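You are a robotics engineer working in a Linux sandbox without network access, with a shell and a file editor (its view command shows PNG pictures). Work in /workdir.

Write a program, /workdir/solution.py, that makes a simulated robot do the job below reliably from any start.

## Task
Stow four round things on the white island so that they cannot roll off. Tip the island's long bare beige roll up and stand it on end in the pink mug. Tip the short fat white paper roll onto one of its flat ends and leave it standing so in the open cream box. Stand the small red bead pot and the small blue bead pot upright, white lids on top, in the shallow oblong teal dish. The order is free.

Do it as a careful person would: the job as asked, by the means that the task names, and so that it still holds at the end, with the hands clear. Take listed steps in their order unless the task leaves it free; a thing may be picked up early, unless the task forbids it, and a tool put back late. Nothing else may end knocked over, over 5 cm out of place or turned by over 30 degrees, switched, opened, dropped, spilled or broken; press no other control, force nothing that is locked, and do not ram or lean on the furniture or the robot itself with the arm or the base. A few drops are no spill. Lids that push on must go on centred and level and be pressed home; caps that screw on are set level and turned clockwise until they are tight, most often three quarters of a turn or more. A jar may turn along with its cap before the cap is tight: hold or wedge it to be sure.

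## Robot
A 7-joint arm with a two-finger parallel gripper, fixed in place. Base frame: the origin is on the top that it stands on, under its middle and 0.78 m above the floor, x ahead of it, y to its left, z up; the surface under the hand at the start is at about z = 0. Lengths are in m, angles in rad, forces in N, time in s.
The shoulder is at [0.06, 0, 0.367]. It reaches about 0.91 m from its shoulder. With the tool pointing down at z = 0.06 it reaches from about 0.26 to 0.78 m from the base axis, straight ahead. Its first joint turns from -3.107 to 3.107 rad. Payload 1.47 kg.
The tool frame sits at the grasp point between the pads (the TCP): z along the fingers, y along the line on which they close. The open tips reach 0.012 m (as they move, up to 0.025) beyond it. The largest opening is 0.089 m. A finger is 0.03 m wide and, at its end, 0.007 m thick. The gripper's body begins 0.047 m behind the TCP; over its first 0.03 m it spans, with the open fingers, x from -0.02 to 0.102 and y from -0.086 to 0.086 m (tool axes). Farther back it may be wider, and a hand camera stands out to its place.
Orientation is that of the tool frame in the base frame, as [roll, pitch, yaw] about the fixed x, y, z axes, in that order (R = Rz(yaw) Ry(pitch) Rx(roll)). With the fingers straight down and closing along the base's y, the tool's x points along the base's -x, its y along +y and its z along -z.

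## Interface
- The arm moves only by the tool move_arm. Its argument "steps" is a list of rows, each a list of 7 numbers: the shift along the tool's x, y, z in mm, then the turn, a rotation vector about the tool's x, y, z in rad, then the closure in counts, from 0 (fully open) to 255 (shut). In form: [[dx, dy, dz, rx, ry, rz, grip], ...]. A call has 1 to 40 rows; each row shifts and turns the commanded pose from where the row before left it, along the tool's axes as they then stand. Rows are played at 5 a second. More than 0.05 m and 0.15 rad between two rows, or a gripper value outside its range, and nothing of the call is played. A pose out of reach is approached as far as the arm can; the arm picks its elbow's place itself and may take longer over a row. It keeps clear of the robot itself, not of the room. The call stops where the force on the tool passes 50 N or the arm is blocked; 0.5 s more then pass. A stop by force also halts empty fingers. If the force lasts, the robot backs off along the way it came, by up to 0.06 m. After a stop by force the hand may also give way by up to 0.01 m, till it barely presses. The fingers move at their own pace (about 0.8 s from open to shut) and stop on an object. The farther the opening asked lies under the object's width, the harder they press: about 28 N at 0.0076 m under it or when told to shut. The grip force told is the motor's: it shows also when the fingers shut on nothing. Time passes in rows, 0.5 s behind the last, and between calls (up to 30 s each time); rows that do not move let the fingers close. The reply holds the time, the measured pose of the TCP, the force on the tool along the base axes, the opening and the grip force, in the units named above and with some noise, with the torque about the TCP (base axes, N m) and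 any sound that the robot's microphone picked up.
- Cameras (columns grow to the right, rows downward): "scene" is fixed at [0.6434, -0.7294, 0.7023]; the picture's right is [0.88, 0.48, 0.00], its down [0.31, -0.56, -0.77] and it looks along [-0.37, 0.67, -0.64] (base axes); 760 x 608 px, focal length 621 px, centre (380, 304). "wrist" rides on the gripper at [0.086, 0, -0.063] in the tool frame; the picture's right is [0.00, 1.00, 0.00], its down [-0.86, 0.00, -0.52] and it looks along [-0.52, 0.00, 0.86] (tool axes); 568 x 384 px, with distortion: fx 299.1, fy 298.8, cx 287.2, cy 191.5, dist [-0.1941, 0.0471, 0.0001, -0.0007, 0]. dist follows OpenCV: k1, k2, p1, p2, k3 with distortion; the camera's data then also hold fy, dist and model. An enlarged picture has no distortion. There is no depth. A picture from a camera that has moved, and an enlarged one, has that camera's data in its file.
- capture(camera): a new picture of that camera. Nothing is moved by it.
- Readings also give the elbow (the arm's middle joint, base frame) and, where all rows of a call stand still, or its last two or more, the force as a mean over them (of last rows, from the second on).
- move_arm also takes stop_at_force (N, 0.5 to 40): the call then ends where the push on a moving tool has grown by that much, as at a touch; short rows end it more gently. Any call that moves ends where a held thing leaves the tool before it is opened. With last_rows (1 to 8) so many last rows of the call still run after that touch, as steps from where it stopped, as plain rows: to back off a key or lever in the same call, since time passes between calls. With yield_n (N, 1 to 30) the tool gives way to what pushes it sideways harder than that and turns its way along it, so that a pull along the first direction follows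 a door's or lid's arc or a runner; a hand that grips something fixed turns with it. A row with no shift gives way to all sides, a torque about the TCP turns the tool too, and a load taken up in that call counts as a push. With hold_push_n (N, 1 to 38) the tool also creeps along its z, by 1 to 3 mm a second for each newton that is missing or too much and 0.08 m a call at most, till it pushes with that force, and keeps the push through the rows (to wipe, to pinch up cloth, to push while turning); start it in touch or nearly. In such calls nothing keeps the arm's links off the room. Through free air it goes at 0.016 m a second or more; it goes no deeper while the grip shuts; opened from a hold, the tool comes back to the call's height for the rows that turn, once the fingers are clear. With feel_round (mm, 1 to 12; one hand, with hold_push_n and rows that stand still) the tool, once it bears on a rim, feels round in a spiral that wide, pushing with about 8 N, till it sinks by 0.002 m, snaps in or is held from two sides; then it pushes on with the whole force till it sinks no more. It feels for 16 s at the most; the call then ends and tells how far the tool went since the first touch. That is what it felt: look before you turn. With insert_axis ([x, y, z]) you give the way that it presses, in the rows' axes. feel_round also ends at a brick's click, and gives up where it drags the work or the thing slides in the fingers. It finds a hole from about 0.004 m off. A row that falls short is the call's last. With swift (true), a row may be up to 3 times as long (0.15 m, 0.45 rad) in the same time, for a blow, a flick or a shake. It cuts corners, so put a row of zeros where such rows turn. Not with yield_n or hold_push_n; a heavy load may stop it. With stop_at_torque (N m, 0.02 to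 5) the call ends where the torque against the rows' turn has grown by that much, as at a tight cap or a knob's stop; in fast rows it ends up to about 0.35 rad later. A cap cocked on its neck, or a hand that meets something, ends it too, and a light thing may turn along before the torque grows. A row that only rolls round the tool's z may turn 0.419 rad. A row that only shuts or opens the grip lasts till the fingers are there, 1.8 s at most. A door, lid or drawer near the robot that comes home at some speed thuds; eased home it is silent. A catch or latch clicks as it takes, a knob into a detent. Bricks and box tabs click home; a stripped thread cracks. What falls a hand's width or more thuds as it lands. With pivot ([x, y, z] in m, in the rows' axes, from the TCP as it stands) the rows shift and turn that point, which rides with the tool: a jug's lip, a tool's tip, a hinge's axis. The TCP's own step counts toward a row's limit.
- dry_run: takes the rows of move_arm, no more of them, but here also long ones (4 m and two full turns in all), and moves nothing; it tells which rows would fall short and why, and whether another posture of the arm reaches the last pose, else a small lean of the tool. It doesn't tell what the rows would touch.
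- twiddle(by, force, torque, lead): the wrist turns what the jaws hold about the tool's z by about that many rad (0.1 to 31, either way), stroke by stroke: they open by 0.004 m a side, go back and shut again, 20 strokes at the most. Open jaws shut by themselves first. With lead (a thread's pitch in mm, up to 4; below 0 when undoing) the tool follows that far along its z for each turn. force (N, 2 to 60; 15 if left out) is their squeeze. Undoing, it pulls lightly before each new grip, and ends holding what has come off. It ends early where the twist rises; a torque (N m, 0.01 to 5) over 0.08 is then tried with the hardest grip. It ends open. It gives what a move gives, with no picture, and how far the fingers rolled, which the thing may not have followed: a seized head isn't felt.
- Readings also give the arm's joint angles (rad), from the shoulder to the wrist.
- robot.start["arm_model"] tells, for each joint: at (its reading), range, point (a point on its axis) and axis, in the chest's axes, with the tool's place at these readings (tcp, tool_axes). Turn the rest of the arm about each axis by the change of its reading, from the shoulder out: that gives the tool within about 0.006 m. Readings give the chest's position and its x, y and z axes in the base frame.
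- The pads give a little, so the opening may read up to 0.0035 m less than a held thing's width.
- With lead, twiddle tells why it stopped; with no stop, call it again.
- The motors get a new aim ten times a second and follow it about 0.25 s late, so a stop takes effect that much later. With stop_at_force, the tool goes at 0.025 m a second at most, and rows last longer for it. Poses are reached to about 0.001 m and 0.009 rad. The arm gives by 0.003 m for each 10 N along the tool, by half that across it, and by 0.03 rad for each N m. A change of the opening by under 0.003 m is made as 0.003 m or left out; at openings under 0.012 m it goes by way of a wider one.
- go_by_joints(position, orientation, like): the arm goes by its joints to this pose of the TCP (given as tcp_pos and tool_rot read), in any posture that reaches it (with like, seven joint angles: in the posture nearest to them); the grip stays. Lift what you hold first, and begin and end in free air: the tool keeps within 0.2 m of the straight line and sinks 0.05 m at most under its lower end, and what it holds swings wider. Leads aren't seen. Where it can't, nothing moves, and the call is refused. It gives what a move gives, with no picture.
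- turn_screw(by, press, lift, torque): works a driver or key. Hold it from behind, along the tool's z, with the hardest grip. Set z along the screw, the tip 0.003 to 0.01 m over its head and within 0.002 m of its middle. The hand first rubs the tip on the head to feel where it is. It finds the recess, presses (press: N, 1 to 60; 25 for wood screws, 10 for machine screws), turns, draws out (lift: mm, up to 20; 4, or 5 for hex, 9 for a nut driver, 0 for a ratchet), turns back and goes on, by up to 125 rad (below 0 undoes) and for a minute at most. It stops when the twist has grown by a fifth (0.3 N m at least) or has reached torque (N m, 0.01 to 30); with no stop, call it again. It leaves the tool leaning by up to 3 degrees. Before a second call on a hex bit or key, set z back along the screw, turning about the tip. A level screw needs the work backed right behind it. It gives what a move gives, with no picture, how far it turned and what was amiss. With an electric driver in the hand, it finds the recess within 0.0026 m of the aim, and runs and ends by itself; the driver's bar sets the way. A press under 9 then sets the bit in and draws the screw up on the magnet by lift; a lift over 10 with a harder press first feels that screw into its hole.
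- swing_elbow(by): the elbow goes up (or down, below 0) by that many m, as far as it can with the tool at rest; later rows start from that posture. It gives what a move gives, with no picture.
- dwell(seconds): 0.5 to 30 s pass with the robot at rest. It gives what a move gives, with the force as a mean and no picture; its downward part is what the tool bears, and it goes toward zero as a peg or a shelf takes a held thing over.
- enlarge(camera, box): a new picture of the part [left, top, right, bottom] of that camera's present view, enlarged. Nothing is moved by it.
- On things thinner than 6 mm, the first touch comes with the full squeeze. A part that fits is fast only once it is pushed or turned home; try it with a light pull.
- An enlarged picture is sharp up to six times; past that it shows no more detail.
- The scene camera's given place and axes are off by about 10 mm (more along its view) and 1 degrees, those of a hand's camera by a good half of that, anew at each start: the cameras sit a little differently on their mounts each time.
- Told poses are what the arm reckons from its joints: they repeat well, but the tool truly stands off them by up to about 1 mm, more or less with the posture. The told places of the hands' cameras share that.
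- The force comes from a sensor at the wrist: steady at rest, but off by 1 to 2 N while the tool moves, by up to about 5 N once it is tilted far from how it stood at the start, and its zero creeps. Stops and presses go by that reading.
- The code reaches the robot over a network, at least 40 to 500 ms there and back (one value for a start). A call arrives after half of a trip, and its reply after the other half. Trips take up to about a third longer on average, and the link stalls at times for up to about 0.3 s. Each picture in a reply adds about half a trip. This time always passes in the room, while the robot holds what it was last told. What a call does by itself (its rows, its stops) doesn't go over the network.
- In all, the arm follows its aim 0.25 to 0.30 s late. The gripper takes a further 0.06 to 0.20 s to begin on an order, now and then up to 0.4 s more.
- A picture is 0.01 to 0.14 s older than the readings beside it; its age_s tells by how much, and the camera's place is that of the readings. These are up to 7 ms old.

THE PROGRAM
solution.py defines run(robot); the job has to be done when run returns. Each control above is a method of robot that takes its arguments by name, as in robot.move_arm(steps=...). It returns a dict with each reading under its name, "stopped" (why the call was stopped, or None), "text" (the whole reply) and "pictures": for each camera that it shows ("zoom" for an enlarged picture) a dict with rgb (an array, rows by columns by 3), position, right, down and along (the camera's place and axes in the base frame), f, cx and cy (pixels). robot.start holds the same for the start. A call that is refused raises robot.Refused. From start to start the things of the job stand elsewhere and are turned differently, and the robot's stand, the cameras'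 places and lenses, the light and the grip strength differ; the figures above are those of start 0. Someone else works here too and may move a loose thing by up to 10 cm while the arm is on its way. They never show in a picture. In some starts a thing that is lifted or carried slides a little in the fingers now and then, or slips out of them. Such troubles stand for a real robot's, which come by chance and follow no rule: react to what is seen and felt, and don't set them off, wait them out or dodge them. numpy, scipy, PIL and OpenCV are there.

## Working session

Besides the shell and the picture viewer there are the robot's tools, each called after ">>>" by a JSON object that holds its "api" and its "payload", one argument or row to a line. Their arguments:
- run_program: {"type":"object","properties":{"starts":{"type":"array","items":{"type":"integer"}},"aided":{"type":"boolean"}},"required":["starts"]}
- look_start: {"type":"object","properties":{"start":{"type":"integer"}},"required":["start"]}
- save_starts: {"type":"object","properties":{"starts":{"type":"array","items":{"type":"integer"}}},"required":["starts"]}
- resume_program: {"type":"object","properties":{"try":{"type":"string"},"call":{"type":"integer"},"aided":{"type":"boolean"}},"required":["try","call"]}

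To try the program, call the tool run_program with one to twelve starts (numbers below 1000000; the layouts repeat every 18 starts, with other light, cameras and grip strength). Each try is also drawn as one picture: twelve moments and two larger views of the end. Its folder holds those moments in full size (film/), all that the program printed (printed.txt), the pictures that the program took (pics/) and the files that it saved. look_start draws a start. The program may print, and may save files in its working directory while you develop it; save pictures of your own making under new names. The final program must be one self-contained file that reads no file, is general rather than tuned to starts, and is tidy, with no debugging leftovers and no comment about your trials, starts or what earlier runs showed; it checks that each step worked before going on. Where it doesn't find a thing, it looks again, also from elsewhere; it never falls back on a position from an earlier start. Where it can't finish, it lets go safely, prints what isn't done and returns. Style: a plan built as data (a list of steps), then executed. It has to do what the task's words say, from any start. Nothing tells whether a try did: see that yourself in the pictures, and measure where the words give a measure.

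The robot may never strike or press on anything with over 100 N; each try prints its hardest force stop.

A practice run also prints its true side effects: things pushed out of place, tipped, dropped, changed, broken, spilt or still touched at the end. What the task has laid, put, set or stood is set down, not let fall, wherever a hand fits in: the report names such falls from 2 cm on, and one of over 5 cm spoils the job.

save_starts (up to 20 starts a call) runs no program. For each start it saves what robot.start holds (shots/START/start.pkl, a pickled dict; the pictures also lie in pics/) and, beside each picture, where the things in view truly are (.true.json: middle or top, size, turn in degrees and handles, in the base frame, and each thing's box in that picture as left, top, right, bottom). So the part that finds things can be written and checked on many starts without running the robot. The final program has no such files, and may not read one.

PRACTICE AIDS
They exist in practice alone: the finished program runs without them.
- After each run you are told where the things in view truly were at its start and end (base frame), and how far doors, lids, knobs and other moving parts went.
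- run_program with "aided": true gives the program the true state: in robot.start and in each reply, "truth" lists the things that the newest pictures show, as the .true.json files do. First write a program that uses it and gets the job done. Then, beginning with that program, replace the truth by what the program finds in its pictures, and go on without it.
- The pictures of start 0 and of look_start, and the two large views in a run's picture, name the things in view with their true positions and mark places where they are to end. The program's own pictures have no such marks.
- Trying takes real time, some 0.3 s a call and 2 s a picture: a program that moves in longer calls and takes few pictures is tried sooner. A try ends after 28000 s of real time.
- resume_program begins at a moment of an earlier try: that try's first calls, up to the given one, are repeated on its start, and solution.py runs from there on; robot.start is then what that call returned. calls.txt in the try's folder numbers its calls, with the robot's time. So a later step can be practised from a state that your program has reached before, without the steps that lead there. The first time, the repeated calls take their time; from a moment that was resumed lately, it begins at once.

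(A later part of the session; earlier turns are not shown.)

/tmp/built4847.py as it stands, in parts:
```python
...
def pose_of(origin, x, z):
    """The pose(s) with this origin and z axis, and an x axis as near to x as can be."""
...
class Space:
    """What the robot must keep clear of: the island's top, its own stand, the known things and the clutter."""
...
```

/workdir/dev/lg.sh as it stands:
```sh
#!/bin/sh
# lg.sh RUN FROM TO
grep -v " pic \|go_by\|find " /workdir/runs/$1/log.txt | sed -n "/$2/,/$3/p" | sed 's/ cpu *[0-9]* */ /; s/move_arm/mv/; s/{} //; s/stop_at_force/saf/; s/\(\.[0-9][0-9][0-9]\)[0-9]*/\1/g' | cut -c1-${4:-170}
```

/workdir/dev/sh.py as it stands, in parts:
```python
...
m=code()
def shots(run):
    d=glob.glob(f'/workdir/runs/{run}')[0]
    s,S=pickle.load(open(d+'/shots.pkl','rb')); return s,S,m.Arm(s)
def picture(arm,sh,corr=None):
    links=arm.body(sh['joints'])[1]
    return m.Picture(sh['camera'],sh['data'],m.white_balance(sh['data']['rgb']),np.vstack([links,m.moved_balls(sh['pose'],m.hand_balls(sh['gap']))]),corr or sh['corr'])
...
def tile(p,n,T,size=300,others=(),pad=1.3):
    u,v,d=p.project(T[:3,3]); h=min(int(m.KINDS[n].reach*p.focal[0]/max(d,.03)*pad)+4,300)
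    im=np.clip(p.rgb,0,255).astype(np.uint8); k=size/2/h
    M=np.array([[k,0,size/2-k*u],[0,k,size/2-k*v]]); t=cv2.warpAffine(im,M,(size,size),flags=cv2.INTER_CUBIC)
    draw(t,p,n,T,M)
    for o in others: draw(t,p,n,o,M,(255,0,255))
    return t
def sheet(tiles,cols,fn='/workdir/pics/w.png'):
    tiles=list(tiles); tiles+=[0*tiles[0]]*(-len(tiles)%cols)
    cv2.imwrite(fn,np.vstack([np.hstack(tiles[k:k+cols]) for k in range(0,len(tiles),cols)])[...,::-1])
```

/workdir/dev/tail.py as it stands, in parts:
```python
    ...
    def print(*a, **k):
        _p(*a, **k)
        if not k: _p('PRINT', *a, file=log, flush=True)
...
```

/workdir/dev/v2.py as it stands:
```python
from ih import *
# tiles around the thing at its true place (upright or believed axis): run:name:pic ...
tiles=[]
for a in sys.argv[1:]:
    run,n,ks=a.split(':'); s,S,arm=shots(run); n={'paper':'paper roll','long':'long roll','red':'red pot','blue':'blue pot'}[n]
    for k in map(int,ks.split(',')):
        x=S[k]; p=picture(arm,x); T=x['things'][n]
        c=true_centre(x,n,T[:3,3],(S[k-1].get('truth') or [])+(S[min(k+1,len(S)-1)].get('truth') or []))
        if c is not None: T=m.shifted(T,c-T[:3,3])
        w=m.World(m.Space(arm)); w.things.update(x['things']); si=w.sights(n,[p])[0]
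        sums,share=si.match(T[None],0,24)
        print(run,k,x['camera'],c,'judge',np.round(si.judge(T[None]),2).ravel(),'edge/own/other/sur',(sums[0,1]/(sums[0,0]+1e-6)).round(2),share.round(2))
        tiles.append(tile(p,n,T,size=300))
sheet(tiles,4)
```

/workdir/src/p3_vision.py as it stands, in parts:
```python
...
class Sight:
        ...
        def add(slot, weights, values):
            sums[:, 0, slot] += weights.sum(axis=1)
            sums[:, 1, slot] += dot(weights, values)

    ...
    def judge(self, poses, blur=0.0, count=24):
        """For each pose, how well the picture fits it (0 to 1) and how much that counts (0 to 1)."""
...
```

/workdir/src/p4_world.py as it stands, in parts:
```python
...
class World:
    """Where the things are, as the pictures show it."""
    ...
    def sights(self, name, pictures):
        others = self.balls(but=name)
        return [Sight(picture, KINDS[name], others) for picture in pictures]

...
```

>>> {"api": "run_program", "payload": {
  "starts": [37,42,45,49],
  "aided": true
}}

```text
start 37: the program ran to its end; ended at 355 s after 217 calls; force stops 0; side effects: none; picture: runs/021_start37/film.png
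truly, at the start (base frame, m): bracelet roll middle [0.79, -0.138, 0.021], turned 117.0 degrees; mug middle [0.526, -0.288, 0.048], turned -176.0 degrees; till roll middle [0.647, -0.254, 0.033], turned 82.0 degrees; small gift box middle [0.482, -0.149, 0.023], turned 74.0 degrees; sealed bead pot middle [0.762, 0.311, 0.032], turned -50.0 degrees; sorting dish middle [0.468, 0.03, 0.013], turned 20.0 degrees; sealed bead pot middle [0.658, -0.016, 0.032], turned 90.0 degrees; bangle middle [0.295, 0.131, 0.013], turned -108.0 degrees; bangle middle [0.29, 0.044, 0.013], turned -146.0 degrees; bangle middle [0.292, 0.211, 0.013], turned -142.0 degrees; bangle tray middle [0.25, 0.13, 0.013], turned -90.0 degrees
truly, at the end (base frame, m): bracelet roll middle [0.545, -0.288, 0.142], turned 4.0 degrees; mug middle [0.526, -0.288, 0.048], turned -176.0 degrees; till roll middle [0.483, -0.148, 0.044], turned 37.0 degrees; small gift box middle [0.482, -0.149, 0.023], turned 74.0 degrees; sealed bead pot middle [0.429, 0.015, 0.037], turned 70.0 degrees; sorting dish middle [0.468, 0.03, 0.013], turned 20.0 degrees; sealed bead pot middle [0.504, 0.043, 0.037], turned 107.0 degrees; sunglasses middle [0.36, -0.148, 0.024], turned -78.0 degrees; bangle middle [0.29, 0.044, 0.013], turned -146.0 degrees
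truly, parts that move: hat stretcher block slides from -22 (shut) to 0 (open) mm: 0 at the start, 0 to 0 on the way, 0 at the end; hat stretcher crank turns from 0 (shut) to 360 (open) degrees: 0 at the start, 0 to 0 on the way, 0 at the end; snap press lever turns from 0 (shut) to 48 (open) degrees: -0 at the start, -0 to -0 on the way, -0 at the end; tagging gun trigger slides from 0 (shut) to 10 (open) mm: -0 at the start, -0 to -0 on the way, -0 at the end; snap press ram slides from 0 (shut) to 40 (open) mm: -0 at the start, -0 to -0 on the way, -0 at the end; hat stretcher nut slides from -1 (shut) to 26 (open) mm: 0 at the start, 0 to 0 on the way, 0 at the end
red pot: it has slipped out of the fingers
cannot lay it
end 354 s, cpu 79 pics 90 MB 427

start 42: the program ran to its end; ended at 256 s after 142 calls; force stops 0; side effects: none; picture: runs/021_start42/film.png
truly, at the start (base frame, m): bracelet roll middle [0.588, -0.619, 0.021], turned -59.0 degrees; mug middle [0.383, -0.473, 0.048], turned -48.0 degrees; till roll middle [0.546, -0.363, 0.033], turned -69.0 degrees; small gift box middle [0.429, -0.256, 0.023], turned 49.0 degrees; sealed bead pot middle [0.624, -0.247, 0.032], turned -143.0 degrees; sorting dish middle [0.699, -0.111, 0.013], turned -101.0 degrees; sealed bead pot middle [0.74, 0.057, 0.032], turned 90.0 degrees; sunglasses middle [0.291, -0.218, 0.024], turned -123.0 degrees; small gift box lid middle [0.113, -0.17, 0.039], turned -141.0 degrees; earring holder middle [0.169, -0.324, 0.02], turned -145.0 degrees; bangle middle [0.377, -0.033, 0.013], turned 169.0 degrees
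truly, at the end (base frame, m): bracelet roll middle [0.37, -0.46, 0.142], turned 146.0 degrees; mug middle [0.383, -0.473, 0.048], turned -48.0 degrees; till roll middle [0.43, -0.255, 0.044], turned -160.0 degrees; small gift box middle [0.429, -0.256, 0.023], turned 49.0 degrees; sealed bead pot middle [0.706, -0.076, 0.037], turned -103.0 degrees; sorting dish middle [0.699, -0.111, 0.013], turned -101.0 degrees; sealed bead pot middle [0.69, -0.156, 0.037], turned 86.0 degrees; sunglasses middle [0.291, -0.218, 0.024], turned -123.0 degrees; hat stretcher block middle [0.194, -0.612, 0.182], slid to 0.0 (shut -0.022, open 0.0); earring holder middle [0.169, -0.324, 0.02], turned -145.0 degrees; hat stretcher crank middle [0.094, -0.44, 0.032], turned to 0.0 degrees (shut 0.0, open 360.0); small gift box lid middle [0.113, -0.17, 0.039], turned -141.0 degrees; small gift box middle [0.113, -0.17, 0.023], turned -141.0 degrees; bangle middle [0.377, -0.033, 0.013], turned 169.0 degrees
truly, parts that move: hat stretcher block slides from -22 (shut) to 0 (open) mm: 0 at the start, 0 to 0 on the way, 0 at the end; hat stretcher crank turns from 0 (shut) to 360 (open) degrees: 0 at the start, 0 to 0 on the way, 0 at the end
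cannot lay it
cannot lay it
end 255 s, cpu 59 pics 62 MB 398

start 45: the program ran to its end; ended at 520 s after 245 calls; force stops 0; side effects: none; picture: runs/021_start45/film.png
truly, at the start (base frame, m): bracelet roll middle [0.45, -0.704, 0.021], turned 133.0 degrees; mug middle [0.54, -0.512, 0.048], turned -72.0 degrees; till roll middle [0.539, -0.226, 0.033], turned 139.0 degrees; small gift box middle [0.373, -0.286, 0.023], turned 46.0 degrees; sealed bead pot middle [0.767, -0.204, 0.032], turned -26.0 degrees; sorting dish middle [0.618, -0.099, 0.013], turned 49.0 degrees; sealed bead pot middle [0.735, -0.021, 0.032], turned -107.0 degrees; bangle middle [0.443, 0.026, 0.013], turned -153.0 degrees; bangle middle [0.376, 0.088, 0.013], turned 117.0 degrees; bangle middle [0.377, -0.033, 0.013], turned 169.0 degrees; bangle middle [0.318, 0.026, 0.013], turned 110.0 degrees; bangle tray middle [0.41, 0.057, 0.013], turned -135.0 degrees; bangle middle [0.497, 0.085, 0.013], turned 173.0 degrees; bangle middle [0.438, 0.149, 0.013], turned 161.0 degrees
truly, at the end (base frame, m): bracelet roll middle [0.532, -0.495, 0.142], turned -83.0 degrees; mug middle [0.54, -0.512, 0.048], turned -72.0 degrees; till roll middle [0.374, -0.287, 0.044], turned -60.0 degrees; small gift box middle [0.373, -0.286, 0.023], turned 46.0 degrees; sealed bead pot middle [0.628, -0.058, 0.037], turned -56.0 degrees; sorting dish middle [0.618, -0.099, 0.013], turned 49.0 degrees; sealed bead pot middle [0.593, -0.129, 0.037], turned -130.0 degrees; bangle middle [0.497, 0.085, 0.013], turned 173.0 degrees
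truly, parts that move: hat stretcher block slides from -22 (shut) to 0 (open) mm: 0 at the start, 0 to 0 on the way, 0 at the end; hat stretcher crank turns from 0 (shut) to 360 (open) degrees: 0 at the start, 0 to 0 on the way, 0 at the end; snap press lever turns from 0 (shut) to 48 (open) degrees: -0 at the start, -0 to -0 on the way, -0 at the end; tagging gun trigger slides from 0 (shut) to 10 (open) mm: -0 at the start, -0 to -0 on the way, -0 at the end; snap press ram slides from 0 (shut) to 40 (open) mm: -0 at the start, -0 to -0 on the way, -0 at the end; hat stretcher nut slides from -1 (shut) to 26 (open) mm: 0 at the start, 0 to 0 on the way, 0 at the end
red pot: it has slipped out of the fingers
red pot: it has slipped out of the fingers
cannot lay it
long roll: it has slipped out of the fingers
end 518 s, cpu 86 pics 97 MB 488

start 49: the program ran to its end; ended at 445 s after 234 calls; force stops 0; side effects: none; picture: runs/021_start49/film.png
truly, at the start (base frame, m): bracelet roll middle [0.316, 0.296, 0.021], turned 156.0 degrees; mug middle [0.646, 0.0, 0.048], turned 146.0 degrees; till roll middle [0.267, 0.117, 0.033], turned -112.0 degrees; small gift box middle [0.409, -0.061, 0.023], turned 95.0 degrees; sealed bead pot middle [0.308, -0.161, 0.032], turned 58.0 degrees; sorting dish middle [0.266, -0.358, 0.013], turned -110.0 degrees; sealed bead pot middle [0.095, -0.336, 0.032], turned 155.0 degrees; bangle middle [0.422, -0.509, 0.013], turned -7.0 degrees; bangle middle [0.476, -0.45, 0.013], turned 27.0 degrees; bangle tray middle [0.509, -0.481, 0.013], turned 45.0 degrees; bangle middle [0.481, -0.573, 0.013], turned -19.0 degrees
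truly, at the end (base frame, m): bracelet roll middle [0.658, -0.009, 0.142], turned 64.0 degrees; mug middle [0.646, 0.0, 0.048], turned 146.0 degrees; till roll middle [0.409, -0.059, 0.044], turned -85.0 degrees; small gift box middle [0.409, -0.061, 0.023], turned 95.0 degrees; sealed bead pot middle [0.279, -0.319, 0.037], turned 48.0 degrees; sorting dish middle [0.266, -0.358, 0.013], turned -110.0 degrees; sealed bead pot middle [0.251, -0.397, 0.037], turned 159.0 degrees; bangle middle [0.542, -0.391, 0.013], turned -11.0 degrees; bangle middle [0.476, -0.45, 0.013], turned 27.0 degrees; sunglasses middle [0.628, -0.207, 0.024], turned 57.0 degrees
truly, parts that move: hat stretcher block slides from -22 (shut) to 0 (open) mm: 0 at the start, 0 to 0 on the way, 0 at the end; hat stretcher crank turns from 0 (shut) to 360 (open) degrees: 0 at the start, 0 to 0 on the way, 0 at the end; tagging gun trigger slides from 0 (shut) to 10 (open) mm: -0 at the start, -0 to -0 on the way, -0 at the end; snap press lever turns from 0 (shut) to 48 (open) degrees: -0 at the start, -0 to -0 on the way, -0 at the end; snap press ram slides from 0 (shut) to 40 (open) mm: -0 at the start, -0 to -0 on the way, -0 at the end
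cannot lay it
blue pot: it is not between the fingers
cannot lay it
long roll: the mug is nowhere to be seen
end 444 s, cpu 86 pics 97 MB 445
```

```bash
cd /workdir && for r in 37 45; do echo == $r; grep "plan \|take cost\|find .*pot\|rests \|PRINT" runs/021_start$r/log.txt | grep -v "pic \|1pics" | cut -c1-150 | head -16; done; echo; for r in 37 42 45 49; do grep "recheck \(mug\|box\)" runs/021_start$r/log.txt | cut -c1-130; echo; done; dev/lg.sh 021_start49 "plan long" "carry_out long" | grep -v go_by | head -60
```

```text
== 37
  18.5 cpu   10 find red pot 7pics [0.761, 0.309, 0.032] z[0.0, 0.0, 1.0] fit 0.59 w4.5
  18.5 cpu   10 find blue pot 7pics [0.658, -0.017, 0.032] z[0.0, 0.0, 1.0] fit 0.66 w5.6
  45.2 cpu   36 plan red pot
      _bad_take cost 0.2 tcp [0.76, 0.305, 0.054] z[0.28, 0.71, -0.64] hold [0.015, 0.0, 0.017] z[-0.77, 0.0, -0.64]
PRINT red pot: it has slipped out of the fingers
 106.6 cpu   39 find red pot 3pics [0.483, 0.247, 0.018] z[0.27, 0.96, 0.0] fit 0.75 w2.8
 119.5 cpu   41 plan red pot
      _bad_take cost 0.4 tcp [0.489, 0.267, 0.033] z[-0.05, -0.17, -0.98] hold [-0.019, 0.0, 0.018] z[0.98, 0.0, -0.17]
 156.0 cpu   46 rests red pot False dz 0.8
 170.1 cpu   47 rests red pot True dz -0.4
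 176.4 cpu   51 plan red pot
      _bad_take cost 0.3 tcp [0.445, 0.031, 0.054] z[-0.44, -0.44, -0.78] hold [-0.003, 0.0, 0.024] z[0.17, 0.0, -0.98]
 183.1 cpu   51 find red pot 2pics None 
 189.4 cpu   52 find red pot 2pics None 
 207.8 cpu   56 rests red pot True dz -0.8
 214.7 cpu   59 plan blue pot
== 45
  26.3 cpu   11 find red pot 7pics [0.767, -0.205, 0.032] z[0.0, 0.0, 1.0] fit 0.64 w4.2
  26.3 cpu   11 find blue pot 7pics [0.735, -0.022, 0.032] z[0.0, 0.0, 1.0] fit 0.66 w4.3
  58.4 cpu   35 plan red pot
      _bad_take cost 0.2 tcp [0.766, -0.206, 0.056] z[0.17, -0.02, -0.98] hold [-0.003, 0.0, 0.024] z[0.17, 0.0, -0.98]
PRINT red pot: it has slipped out of the fingers
 107.5 cpu   36 find red pot 3pics [0.767, -0.206, 0.032] z[0.0, 0.0, 1.0] fit 0.67 w2.5
 119.0 cpu   41 plan red pot
      _bad_take cost 0.2 tcp [0.766, -0.204, 0.056] z[0.18, -0.29, -0.94] hold [0.006, 0.0, 0.023] z[-0.34, 0.0, -0.94]
PRINT red pot: it has slipped out of the fingers
 177.5 cpu   44 find red pot 3pics [0.394, -0.454, 0.018] z[-0.93, 0.36, 0.0] fit 0.85 w2.8
 197.1 cpu   47 plan red pot
      _bad_take cost 0.8 tcp [0.374, -0.447, 0.033] z[0.16, -0.06, -0.98] hold [-0.019, 0.0, 0.018] z[0.98, 0.0, -0.17]
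 247.2 cpu   51 rests red pot True dz 2.6
 255.9 cpu   54 plan blue pot
      _bad_take cost 0.2 tcp [0.736, -0.022, 0.056] z[-0.06, -0.16, -0.98] hold [-0.003, 0.0, 0.024] z[0.17, 0.0, -0.98]
PRINT cannot lay it

 278.7 cpu   69 recheck box True d[-68, 46, 0] a0.0 fit 0.09 w0.8 -> fit 0.72 w1.6
 281.8 cpu   70 recheck box True d[0, 0, 0] a0.0 fit 0.74 w1.1 -> fit 0.74 w1.1
 319.0 cpu   75 recheck mug True d[15, -96, 0] a0.0 fit 0.00 w0.6 -> fit 0.84 w0.4
 326.2 cpu   76 recheck mug True d[2, 0, 0] a0.0 fit 0.69 w1.0 -> fit 0.76 w1.0

 171.7 cpu   51 recheck box True d[48, -53, 0] a0.0 fit 0.10 w1.0 -> fit 0.84 w0.9
 178.9 cpu   52 recheck box None d[0, 0, 0] a0.0 fit 0.87 w0.0 -> fit 0.87 w0.0
 220.5 cpu   56 recheck mug True d[5, 83, 0] a0.0 fit 0.05 w0.9 -> fit 0.76 w1.0
 228.1 cpu   57 recheck mug True d[0, 0, 0] a0.0 fit 0.80 w0.8 -> fit 0.80 w0.8

 346.8 cpu   64 recheck box True d[82, -23, 0] a0.0 fit 0.09 w1.0 -> fit 0.84 w1.1
 357.2 cpu   66 recheck box True d[0, 0, 0] a0.0 fit 0.78 w0.7 -> fit 0.78 w0.7
 478.1 cpu   83 recheck mug True d[53, -63, 0] a0.0 fit 0.00 w0.9 -> fit 0.76 w0.9
 487.2 cpu   84 recheck mug True d[1, 1, 0] a0.0 fit 0.73 w0.7 -> fit 0.75 w0.7

 214.2 cpu   55 recheck box True d[28, -91, 0] a0.0 fit 0.07 w1.9 -> fit 0.80 w1.6
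 223.2 cpu   56 recheck box True d[0, 0, 0] a0.0 fit 0.74 w0.6 -> fit 0.74 w0.6
 269.2 cpu   62 recheck mug False d[0, 0, 0] a0.0 fit 0.02 w0.3 -> fit 0.02 w0.3
 337.8 cpu   73 recheck mug False d[0, 0, 0] a0.0 fit 0.02 w0.3 -> fit 0.02 w0.3
 350.5 cpu   75 recheck mug False d[0, 0, 0] a0.0 fit 0.01 w0.4 -> fit 0.01 w0.4
 360.4 cpu   76 recheck mug False d[0, 0, 0] a0.0 fit 0.02 w0.3 -> fit 0.02 w0.3
 368.3 cpu   76 recheck mug True d[-23, -63, 0] a0.0 fit 0.01 w0.7 -> fit 0.73 w0.6
 410.0 cpu   83 recheck mug True d[0, 0, 0] a0.0 fit 0.71 w0.5 -> fit 0.71 w0.5

 241.5 plan long roll
      _bad_take cost 0.3 tcp [0.313, 0.299, 0.035] z[-0.16, 0.07, -0.98] hold [-0.005, 0.0, 0.014] z[-0.98, 0.0, -0.17]
      leave cost 0.2 tcp [0.653, -0.02, 0.14] z[0.49, 0.85, -0.17] hold [-0.005, 0.0, 0.014] z[-0.98, 0.0, -0.17]
 241.5 mv 1 tcp [0.457, -0.108, 0.13] F [-0.2, -2.1, -0.1] gap 0.069   
 252.9 recheck long roll True d[0, 0, 0] a0.1 fit 0.91 w1.1 -> fit 1.00 w1.1
 252.9 mv 1 tcp [0.327, 0.292, 0.125] F [0.6, 0.1, -0.3] gap 0.069   
 255.7 mv 19 {'saf': 5} tcp [0.312, 0.298, 0.034] F [0.2, 0.1, -0.4] gap 0.069   
 260.4 mv 1 tcp [0.313, 0.298, 0.035] F [0.2, 0.2, -0.3] gap 0.041   
 264.1 mv 2 tcp [0.312, 0.298, 0.051] F [0.5, 0.3, -1.2] gap 0.041   
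 265.5 mv 2 tcp [0.312, 0.299, 0.065] F [0.6, 0.2, -1.2] gap 0.041   
 266.8 mv 7 tcp [0.313, 0.298, 0.116] F [0.7, 0.1, -1.3] gap 0.041   
 269.2 best_near long roll d[0, 0, 0] a0.0 fit 0.92 w0.4 -> 0.920 [0.315, 0.298, 0.102] z[0.91, -0.41, 0.0]
 269.2 recheck mug False d[0, 0, 0] a0.0 fit 0.02 w0.3 -> fit 0.02 w0.3
 280.0 best_near mug d[0, 0, 0] a0.0 fit 0.02 w0.7 -> 0.020 [0.682, 0.055, 0.048] z[0.0, 0.0, 1.0]
 307.3 best_near mug d[0, 0, 0] a0.0 fit 0.01 w2.3 -> 0.008 [0.682, 0.055, 0.048] z[0.0, 0.0, 1.0]
 337.8 best_near mug d[0, 0, 0] a0.0 fit 0.01 w3.2 -> 0.007 [0.682, 0.055, 0.048] z[0.0, 0.0, 1.0]
PRINT long roll: the mug is nowhere to be seen
 337.8 best_near long roll d[-2, -3, -1] a0.2 fit 0.71 w1.0 -> 0.884 [0.112, -0.448, 0.446] z[-0.39, -0.8, -0.46]
 337.8 recheck mug False d[0, 0, 0] a0.0 fit 0.02 w0.3 -> fit 0.02 w0.3
 350.5 best_near long roll d[0, 0, 0] a0.0 fit 0.69 w0.6 -> 0.686 [0.54, 0.04, 0.08] z[0.5, -0.87, 0.0]
 350.5 recheck mug False d[0, 0, 0] a0.0 fit 0.01 w0.4 -> fit 0.01 w0.4
 350.5 mv 1 tcp [0.538, 0.042, 0.095] F [0.7, 0.0, -0.7] gap 0.041   
 353.8 mv 10 {'saf': 4} tcp [0.538, 0.042, 0.047] F [1.0, 0.1, -0.3] gap 0.041   
 356.7 mv 38 {'saf': 3} tcp [0.539, 0.042, 0.034] F [0.7, -0.6, 0.1] gap 0.041 stopped in row 14: FORCE  
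 360.4 best_near long roll d[0, 0, 0] a0.0 fit 0.78 w0.6 -> 0.779 [0.541, 0.04, 0.021] z[0.5, -0.87, 0.0]
 360.4 recheck mug False d[0, 0, 0] a0.0 fit 0.02 w0.3 -> fit 0.02 w0.3
 360.4 rests long roll True dz -0.1
 360.4 mv 1 tcp [0.539, 0.043, 0.034] F [0.9, -0.1, -0.3] gap 0.059   
 363.8 mv 18 {'saf': 8} tcp [0.546, 0.028, 0.123] F [0.9, -0.1, -0.2] gap 0.059   
 368.3 best_near long roll d[0, 1, 0] a0.5 fit 0.75 w1.3 -> 0.896 [0.541, 0.041, 0.021] z[0.5, -0.87, -0.01]
 368.3 recheck mug True d[-23, -63, 0] a0.0 fit 0.01 w0.7 -> fit 0.73 w0.6
 368.3 carry_out long roll stowed=False
 378.7 plan long roll
      _bad_take cost 0.3 tcp [0.528, 0.064, 0.032] z[-0.0, 0.01, -1.0] hold [-0.027, 0.0, 0.011] z[1.0, 0.0, 0.0]
      leave cost 0.3 tcp [0.656, -0.018, 0.169] z[0.26, 0.97, 0.0] hold [-0.027, 0.0, 0.011] z[1.0, 0.0, 0.0]
 378.7 mv 1 tcp [0.332, 0.256, 0.385] F [0.8, 2.9, -0.7] gap 0.069   
 386.3 recheck long roll True d[0, 0, 0] a0.0 fit 0.77 w1.5 -> fit 0.77 w1.5
 386.3 mv 1 tcp [0.528, 0.064, 0.122] F [0.5, 0.4, -0.3] gap 0.069   
 389.0 mv 19 {'saf': 5} tcp [0.528, 0.064, 0.032] F [0.7, 0.3, 0.0] gap 0.069   
 393.8 mv 1 tcp [0.528, 0.064, 0.032] F [1.1, 0.1, -0.1] gap 0.041   
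 397.6 mv 2 tcp [0.527, 0.065, 0.047] F [1.1, 0.3, -0.8] gap 0.041   
 398.9 mv 2 tcp [0.528, 0.064, 0.062] F [0.9, 0.4, -0.7] gap 0.041   
 400.1 mv 7 tcp [0.528, 0.064, 0.112] F [0.8, 0.2, -0.8] gap 0.041   
 402.6 best_near long roll d[-1, 1, 0] a0.6 fit 0.72 w0.5 -> 0.764 [0.54, 0.042, 0.101] z[-0.5, 0.87, -0.0]
 410.0 best_near long roll d[0, 2, -1] a0.9 fit 0.36 w0.9 -> 0.720 [0.66, -0.005, 0.274] z[0.0, 0.01, 1.0]
 410.0 recheck mug True d[0, 0, 0] a0.0 fit 0.71 w0.5 -> fit 0.71 w0.5
 410.0 mv 1 tcp [0.656, -0.02, 0.302] F [-0.6, -4.6, 3.7] gap 0.041   
 412.9 mv 25 {'saf': 4} tcp [0.656, -0.019, 0.179] F [-1.0, -4.5, 3.8] gap 0.041   
 418.8 mv 36 {'saf': 3} tcp [0.656, -0.019, 0.17] F [-1.1, -4.4, 4.6] gap 0.041 stopped in row 12: FORCE  
 422.2 best_near long roll d[1, 2, 3] a0.4 fit 0.51 w0.7 -> 0.687 [0.66, -0.006, 0.145] z[0.0, 0.01, 1.0]
 422.2 rests long roll True dz 1.7
 422.2 mv 1 tcp [0.656, -0.019, 0.17] F [-1.0, -4.2, 4.2] gap 0.059   
 425.8 mv 18 {'saf': 8} tcp [0.633, -0.107, 0.17] F [-0.2, -4.6, 4.4] gap 0.059   
 430.3 best_near long roll d[-1, 0, 2] a0.7 fit 0.60 w1.2 -> 0.729 [0.658, -0.008, 0.145] z[0.01, 0.01, 1.0]
 430.3 carry_out long roll stowed=True
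```

```bash
cd /workdir && grep "find mug\|pic " runs/021_start49/log.txt | sed -n '/^ 2[7-9][0-9]\.\|^ 3[0-3]/p' | cut -c1-120;  sed -n '/^ 119.5.*plan red/,/^ 214/p' runs/021_start37/log.txt | grep -v "go_by" | cut -c1-190 | sed 's/cpu *[0-9]* //' | head -60
```

```text
 276.4 cpu   63    pic 59 wrist ['hunt', 'leave']
 280.0 cpu   63    pic 60 wrist ['hunt', 'leave']
 280.0 cpu   63    pic 61 scene ['hunt', 'leave']
 280.0 cpu   63 find mug 3pics None 
 288.9 cpu   65    pic 62 wrist ['hunt', 'leave']
 298.8 cpu   65    pic 63 wrist ['hunt', 'leave']
 307.3 cpu   66    pic 64 wrist ['hunt', 'leave']
 307.3 cpu   66    pic 65 scene ['hunt', 'leave']
 307.3 cpu   66 find mug 7pics None 
 318.2 cpu   68    pic 66 wrist ['hunt', 'leave']
 325.7 cpu   69    pic 67 wrist ['hunt', 'leave']
 330.5 cpu   69    pic 68 wrist ['hunt', 'leave']
 337.8 cpu   69    pic 69 wrist ['hunt', 'leave']
 337.8 cpu   69    pic 70 scene ['hunt', 'leave']
 337.8 cpu   71 find mug 12pics None 
 337.8 cpu   72    pic 71 scene ['leave', 'recover']
 337.8 cpu   72    pic 72 wrist ['leave', 'recover']
 337.8 cpu   73 find mug 2pics None 
 119.5 plan red pot
      _bad_take cost 0.4 tcp [0.489, 0.267, 0.033] z[-0.05, -0.17, -0.98] hold [-0.019, 0.0, 0.018] z[0.98, 0.0, -0.17]
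      leave cost 0.9 tcp [0.509, 0.058, 0.058] z[-0.25, -0.95, -0.17] hold [-0.019, 0.0, 0.018] z[0.98, 0.0, -0.17]
 119.5    move_arm 1 {} tcp [0.251, 0.282, 0.42] F [0.2, 0.2, -0.3] gap 0.0633   
 127.2    pic 21 scene ['take']
 127.2    pic 22 wrist ['take']
 127.2 recheck red pot True d[0, 0, 0] a0.0 fit 0.62 w1.9 -> fit 0.62 w1.9
 127.2    move_arm 1 {} tcp [0.494, 0.283, 0.122] F [0.1, 0.0, -0.5] gap 0.0633   
 128.8    move_arm 19 {'stop_at_force': 5} tcp [0.49, 0.268, 0.032] F [0.1, 0.4, -0.5] gap 0.0633   
 133.3    pic 23 scene ['take']
 133.3    pic 24 wrist ['take']
 133.3    move_arm 1 {} tcp [0.49, 0.268, 0.032] F [-0.1, 0.4, -0.6] gap 0.0352   
 135.3    move_arm 3 {} tcp [0.489, 0.267, 0.048] F [0.0, 0.3, -1.6] gap 0.0352   
 136.5    move_arm 2 {} tcp [0.49, 0.268, 0.063] F [0.2, 0.2, -1.4] gap 0.0352   
 137.6    move_arm 7 {} tcp [0.489, 0.267, 0.113] F [-0.3, 0.3, -1.2] gap 0.0352   
 139.7    pic 25 scene ['leave']
 139.7    pic 26 wrist ['leave']
 139.7 best_near red pot d[0, 0, -1] a0.8 fit 0.38 w0.4 -> 0.5194608193031712 [0.483, 0.245, 0.098] z[0.27, 0.96, 0.01]
 147.4    pic 27 scene ['leave']
 147.4    pic 28 wrist ['leave']
 147.4 best_near red pot d[0, 0, 0] a1.9 fit 0.45 w0.4 -> 0.5735649325301362 [0.506, 0.045, 0.102] z[0.01, 0.03, 1.0]
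 147.4 recheck dish True d[-3, -1, 0] a0.0 fit 0.72 w0.4 -> fit 0.81 w0.4
 147.4    move_arm 1 {} tcp [0.506, 0.055, 0.124] F [-0.2, 0.8, -3.2] gap 0.0352   
 149.7    move_arm 11 {'stop_at_force': 4} tcp [0.507, 0.056, 0.07] F [-0.4, 0.5, -3.0] gap 0.0352   
 152.6    move_arm 38 {'stop_at_force': 3} tcp [0.507, 0.056, 0.059] F [-0.8, 0.4, -2.3] gap 0.0352 stopped in row 14: FORCE  
 156.0    pic 29 scene ['rests', 'leave']
 156.0    pic 30 wrist ['rests', 'leave']
 156.0 best_near red pot d[-3, -12, 0] a24.7 fit 0.28 w0.4 -> 0.7591988098215686 [0.5, 0.031, 0.036] z[0.1, 0.41, 0.91]
 156.0 rests red pot False dz 0.8
 156.0    move_arm 9 {} tcp [0.506, 0.056, 0.124] F [-0.4, 0.6, -3.3] gap 0.0352   
 161.3    pic 31 scene ['leave']
 161.3    pic 32 wrist ['leave']
 161.3 best_near red pot d[0, 0, 0] a1.3 fit 0.53 w0.2 -> 0.712796559945258 [0.427, 0.016, 0.102] z[0.01, 0.01, 1.0]
 161.3 recheck dish True d[0, 0, 0] a0.0 fit 0.84 w0.7 -> fit 0.84 w0.7
 161.3    move_arm 1 {} tcp [0.437, 0.026, 0.133] F [-0.1, 0.7, -3.0] gap 0.0352   
 163.4    move_arm 11 {'stop_at_force': 4} tcp [0.437, 0.025, 0.078] F [-0.3, 0.3, -2.7] gap 0.0352   
 166.3    move_arm 37 {'stop_at_force': 3} tcp [0.437, 0.026, 0.066] F [0.1, 0.4, -2.0] gap 0.0352 stopped in row 16: FORCE  
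 170.1    pic 33 scene ['rests', 'leave']
 170.1    pic 34 wrist ['rests', 'leave']
 170.1 best_near red pot d[0, 0, -1] a1.1 fit 0.60 w0.2 -> 0.7471548505470184 [0.427, 0.015, 0.035] z[0.01, 0.02, 1.0]
 170.1 rests red pot True dz -0.4
 170.1    move_arm 1 {} tcp [0.438, 0.026, 0.066] F [-0.2, 0.3, -2.5] gap 0.054   
 172.2    move_arm 18 {'stop_at_force': 8} tcp [0.49, 0.079, 0.115] F [-0.3, 0.4, -2.8] gap 0.054   
 176.4    pic 35 scene ['leave']
 176.4    pic 36 wrist ['leave']
 176.4 best_near red pot d[9, 7, -2] a29.0 fit 0.00 w0.9 -> 0.8422536884941936 [0.435, 0.023, 0.033] z[0.36, 0.32, 0.87]
 176.4 plan red pot
      _bad_take cost 0.3 tcp [0.445, 0.031, 0.054] z[-0.44, -0.44, -0.78] hold [-0.003, 0.0, 0.024] z[0.17, 0.0, -0.98]
      leave cost 0.3 tcp [0.503, 0.043, 0.06] z[-0.15, -0.09, -0.98] hold [-0.003, 0.0, 0.024] z[0.17, 0.0, -0.98]
 176.4    move_arm 1 {} tcp [0.49, 0.078, 0.115] F [-0.1, 0.7, -2.6] gap 0.0633   
 183.1    pic 37 scene ['take']
 183.1    pic 38 wrist ['take']
 183.1 find red pot 2pics None 
 183.1 recheck red pot True d[1, 4, 0] a1.2 fit 0.43 w0.3 -> fit 0.49 w0.3
 183.1    move_arm 1 {} tcp [0.487, 0.074, 0.124] F [-0.3, 0.5, -2.0] gap 0.0633   
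 184.9    move_arm 19 {'stop_at_force': 5} tcp [0.445, 0.034, 0.053] F [0.1, 0.5, -2.0] gap 0.0633   
 189.4    pic 39 scene ['take']
 189.4    pic 40 wrist ['take']
 189.4 find red pot 2pics None 
 189.4 recheck red pot False d[0, 0, 0] a0.0 fit 0.01 w0.9 -> fit 0.01 w0.9
```

```bash
cd /workdir/dev && python3 v2.py 021_start37:red:28,29,30,32,34,35,36,37,38,39,40,42 | cut -c1-110; cp ../pics/w.png ../pics/w2.png;  sed -n '/^ 189.4/,/^ 214/p' ../runs/021_start37/log.txt | grep -v "go_by" | cut -c1-190 | sed 's/cpu *[0-9]* //' | head -30; python3 - <<'EOF'
from sh import *
s,S,arm=shots('021_start49'); tiles=[]
true=m.pose_of([0.646+0.019*0.829,0-0.019*0.559,0.0475],[-0.829,0.559,0],m.UP)
for k in range(59,71):
    x=S[k]; p=picture(arm,x); w=m.World(m.Space(arm)); w.things.update(x['things']); w.doubted.add('mug'); si=w.sights('mug',[p])[0]
    print(k,x['camera'],np.round(si.judge(true[None]),2).ravel())
    tiles.append(tile(p,'mug',true,size=200,pad=2))
sheet(tiles,6)
EOF
```

```text
021_start37 28 wrist [0.506 0.045 0.102] judge [0.45 0.4 ] edge/own/other/sur [0.35 0.65 1.   0.9 ] [0.68]
021_start37 29 scene [0.503 0.043 0.037] judge [0.24 0.02] edge/own/other/sur [0.15 0.   0.95 0.9 ] [0.36]
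021_start37 30 wrist [0.503 0.043 0.037] judge [0.32 0.4 ] edge/own/other/sur [0.34 0.43 0.94 0.9 ] [0.68]
021_start37 32 wrist [0.434 0.023 0.108] judge [0.03 0.17] edge/own/other/sur [-0.    0.    0.83  0.91] [0.75]
021_start37 34 wrist [0.433 0.023 0.041] judge [0.03 0.17] edge/own/other/sur [0.   0.   0.65 0.9 ] [0.75]
021_start37 35 scene [0.433 0.023 0.041] judge [0. 0.] edge/own/other/sur [0. 0. 0. 0.] [0.]
021_start37 36 wrist [0.448 0.035 0.037] judge [0.71 0.47] edge/own/other/sur [0.57 0.48 0.99 0.9 ] [1.]
021_start37 37 scene [0.448 0.035 0.037] judge [0.2  0.13] edge/own/other/sur [0.06 1.   0.35 0.9 ] [0.54]
021_start37 38 wrist [0.448 0.035 0.037] judge [0.02 0.55] edge/own/other/sur [-0.    0.    0.51  0.9 ] [1.]
021_start37 39 scene [0.448 0.035 0.037] judge [0.43 0.  ] edge/own/other/sur [0.27 1.   0.   0.9 ] [0.11]
021_start37 40 wrist [0.448 0.035 0.037] judge [0.  0.7] edge/own/other/sur [0.   0.   0.77 0.88] [0.85]
021_start37 42 wrist [0.447 0.037 0.12 ] judge [0.   0.27] edge/own/other/sur [0.01 0.   0.87 0.9 ] [0.53]
 189.4    pic 39 scene ['take']
 189.4    pic 40 wrist ['take']
 189.4 find red pot 2pics None 
 189.4 recheck red pot False d[0, 0, 0] a0.0 fit 0.01 w0.9 -> fit 0.01 w0.9
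 189.4    move_arm 1 {} tcp [0.445, 0.035, 0.054] F [0.8, 0.7, -0.1] gap 0.0348   
 191.7    move_arm 2 {} tcp [0.446, 0.034, 0.068] F [-0.1, 0.8, -2.7] gap 0.0348   
 192.8    move_arm 2 {} tcp [0.445, 0.035, 0.084] F [0.0, 0.5, -2.9] gap 0.0348   
 193.9    move_arm 7 {} tcp [0.446, 0.034, 0.135] F [-0.2, 0.4, -3.0] gap 0.0348   
 195.9    pic 41 scene ['leave']
 195.9    pic 42 wrist ['leave']
 195.9 best_near red pot d[9, 11, 3] a29.1 fit 0.01 w0.3 -> 0.6235886867647406 [0.446, 0.037, 0.118] z[0.08, -0.08, 0.99]
 198.9    pic 43 scene ['leave']
 198.9    pic 44 wrist ['leave']
 198.9 best_near red pot d[0, 0, 0] a1.1 fit 0.32 w0.2 -> 0.5805285154846468 [0.428, 0.016, 0.102] z[-0.02, -0.01, 1.0]
 198.9 recheck dish True d[0, 0, 0] a0.0 fit 0.75 w1.0 -> fit 0.75 w1.0
 198.9    move_arm 1 {} tcp [0.426, 0.016, 0.12] F [0.1, 0.5, -2.1] gap 0.0348   
 201.2    move_arm 11 {'stop_at_force': 4} tcp [0.426, 0.015, 0.065] F [0.1, 0.4, -2.2] gap 0.0348   
 204.1    move_arm 37 {'stop_at_force': 3} tcp [0.426, 0.014, 0.053] F [0.0, 0.3, -1.4] gap 0.0348 stopped in row 15: FORCE  
 207.8    pic 45 scene ['rests', 'leave']
 207.8    pic 46 wrist ['rests', 'leave']
 207.8 best_near red pot d[4, 1, -2] a7.2 fit 0.31 w0.2 -> 0.6683082469073839 [0.431, 0.016, 0.034] z[-0.12, -0.03, 0.99]
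 207.8 rests red pot True dz -0.8
 207.8    move_arm 1 {} tcp [0.426, 0.014, 0.053] F [0.1, 0.5, -1.7] gap 0.0536   
 210.4    move_arm 18 {'stop_at_force': 8} tcp [0.479, 0.029, 0.125] F [0.1, 0.4, -1.9] gap 0.0536   
 214.7    pic 47 scene ['leave']
59 wrist [0. 0.]
60 wrist [0. 0.]
61 scene [0.54 0.53]
62 wrist [0. 0.]
63 wrist [0. 0.]
64 wrist [0. 0.]
65 scene [0.53 0.53]
66 wrist [0. 0.]
67 wrist [0. 0.]
68 wrist [0. 0.]
69 wrist [0. 0.]
70 scene [0.55 0.53]
```

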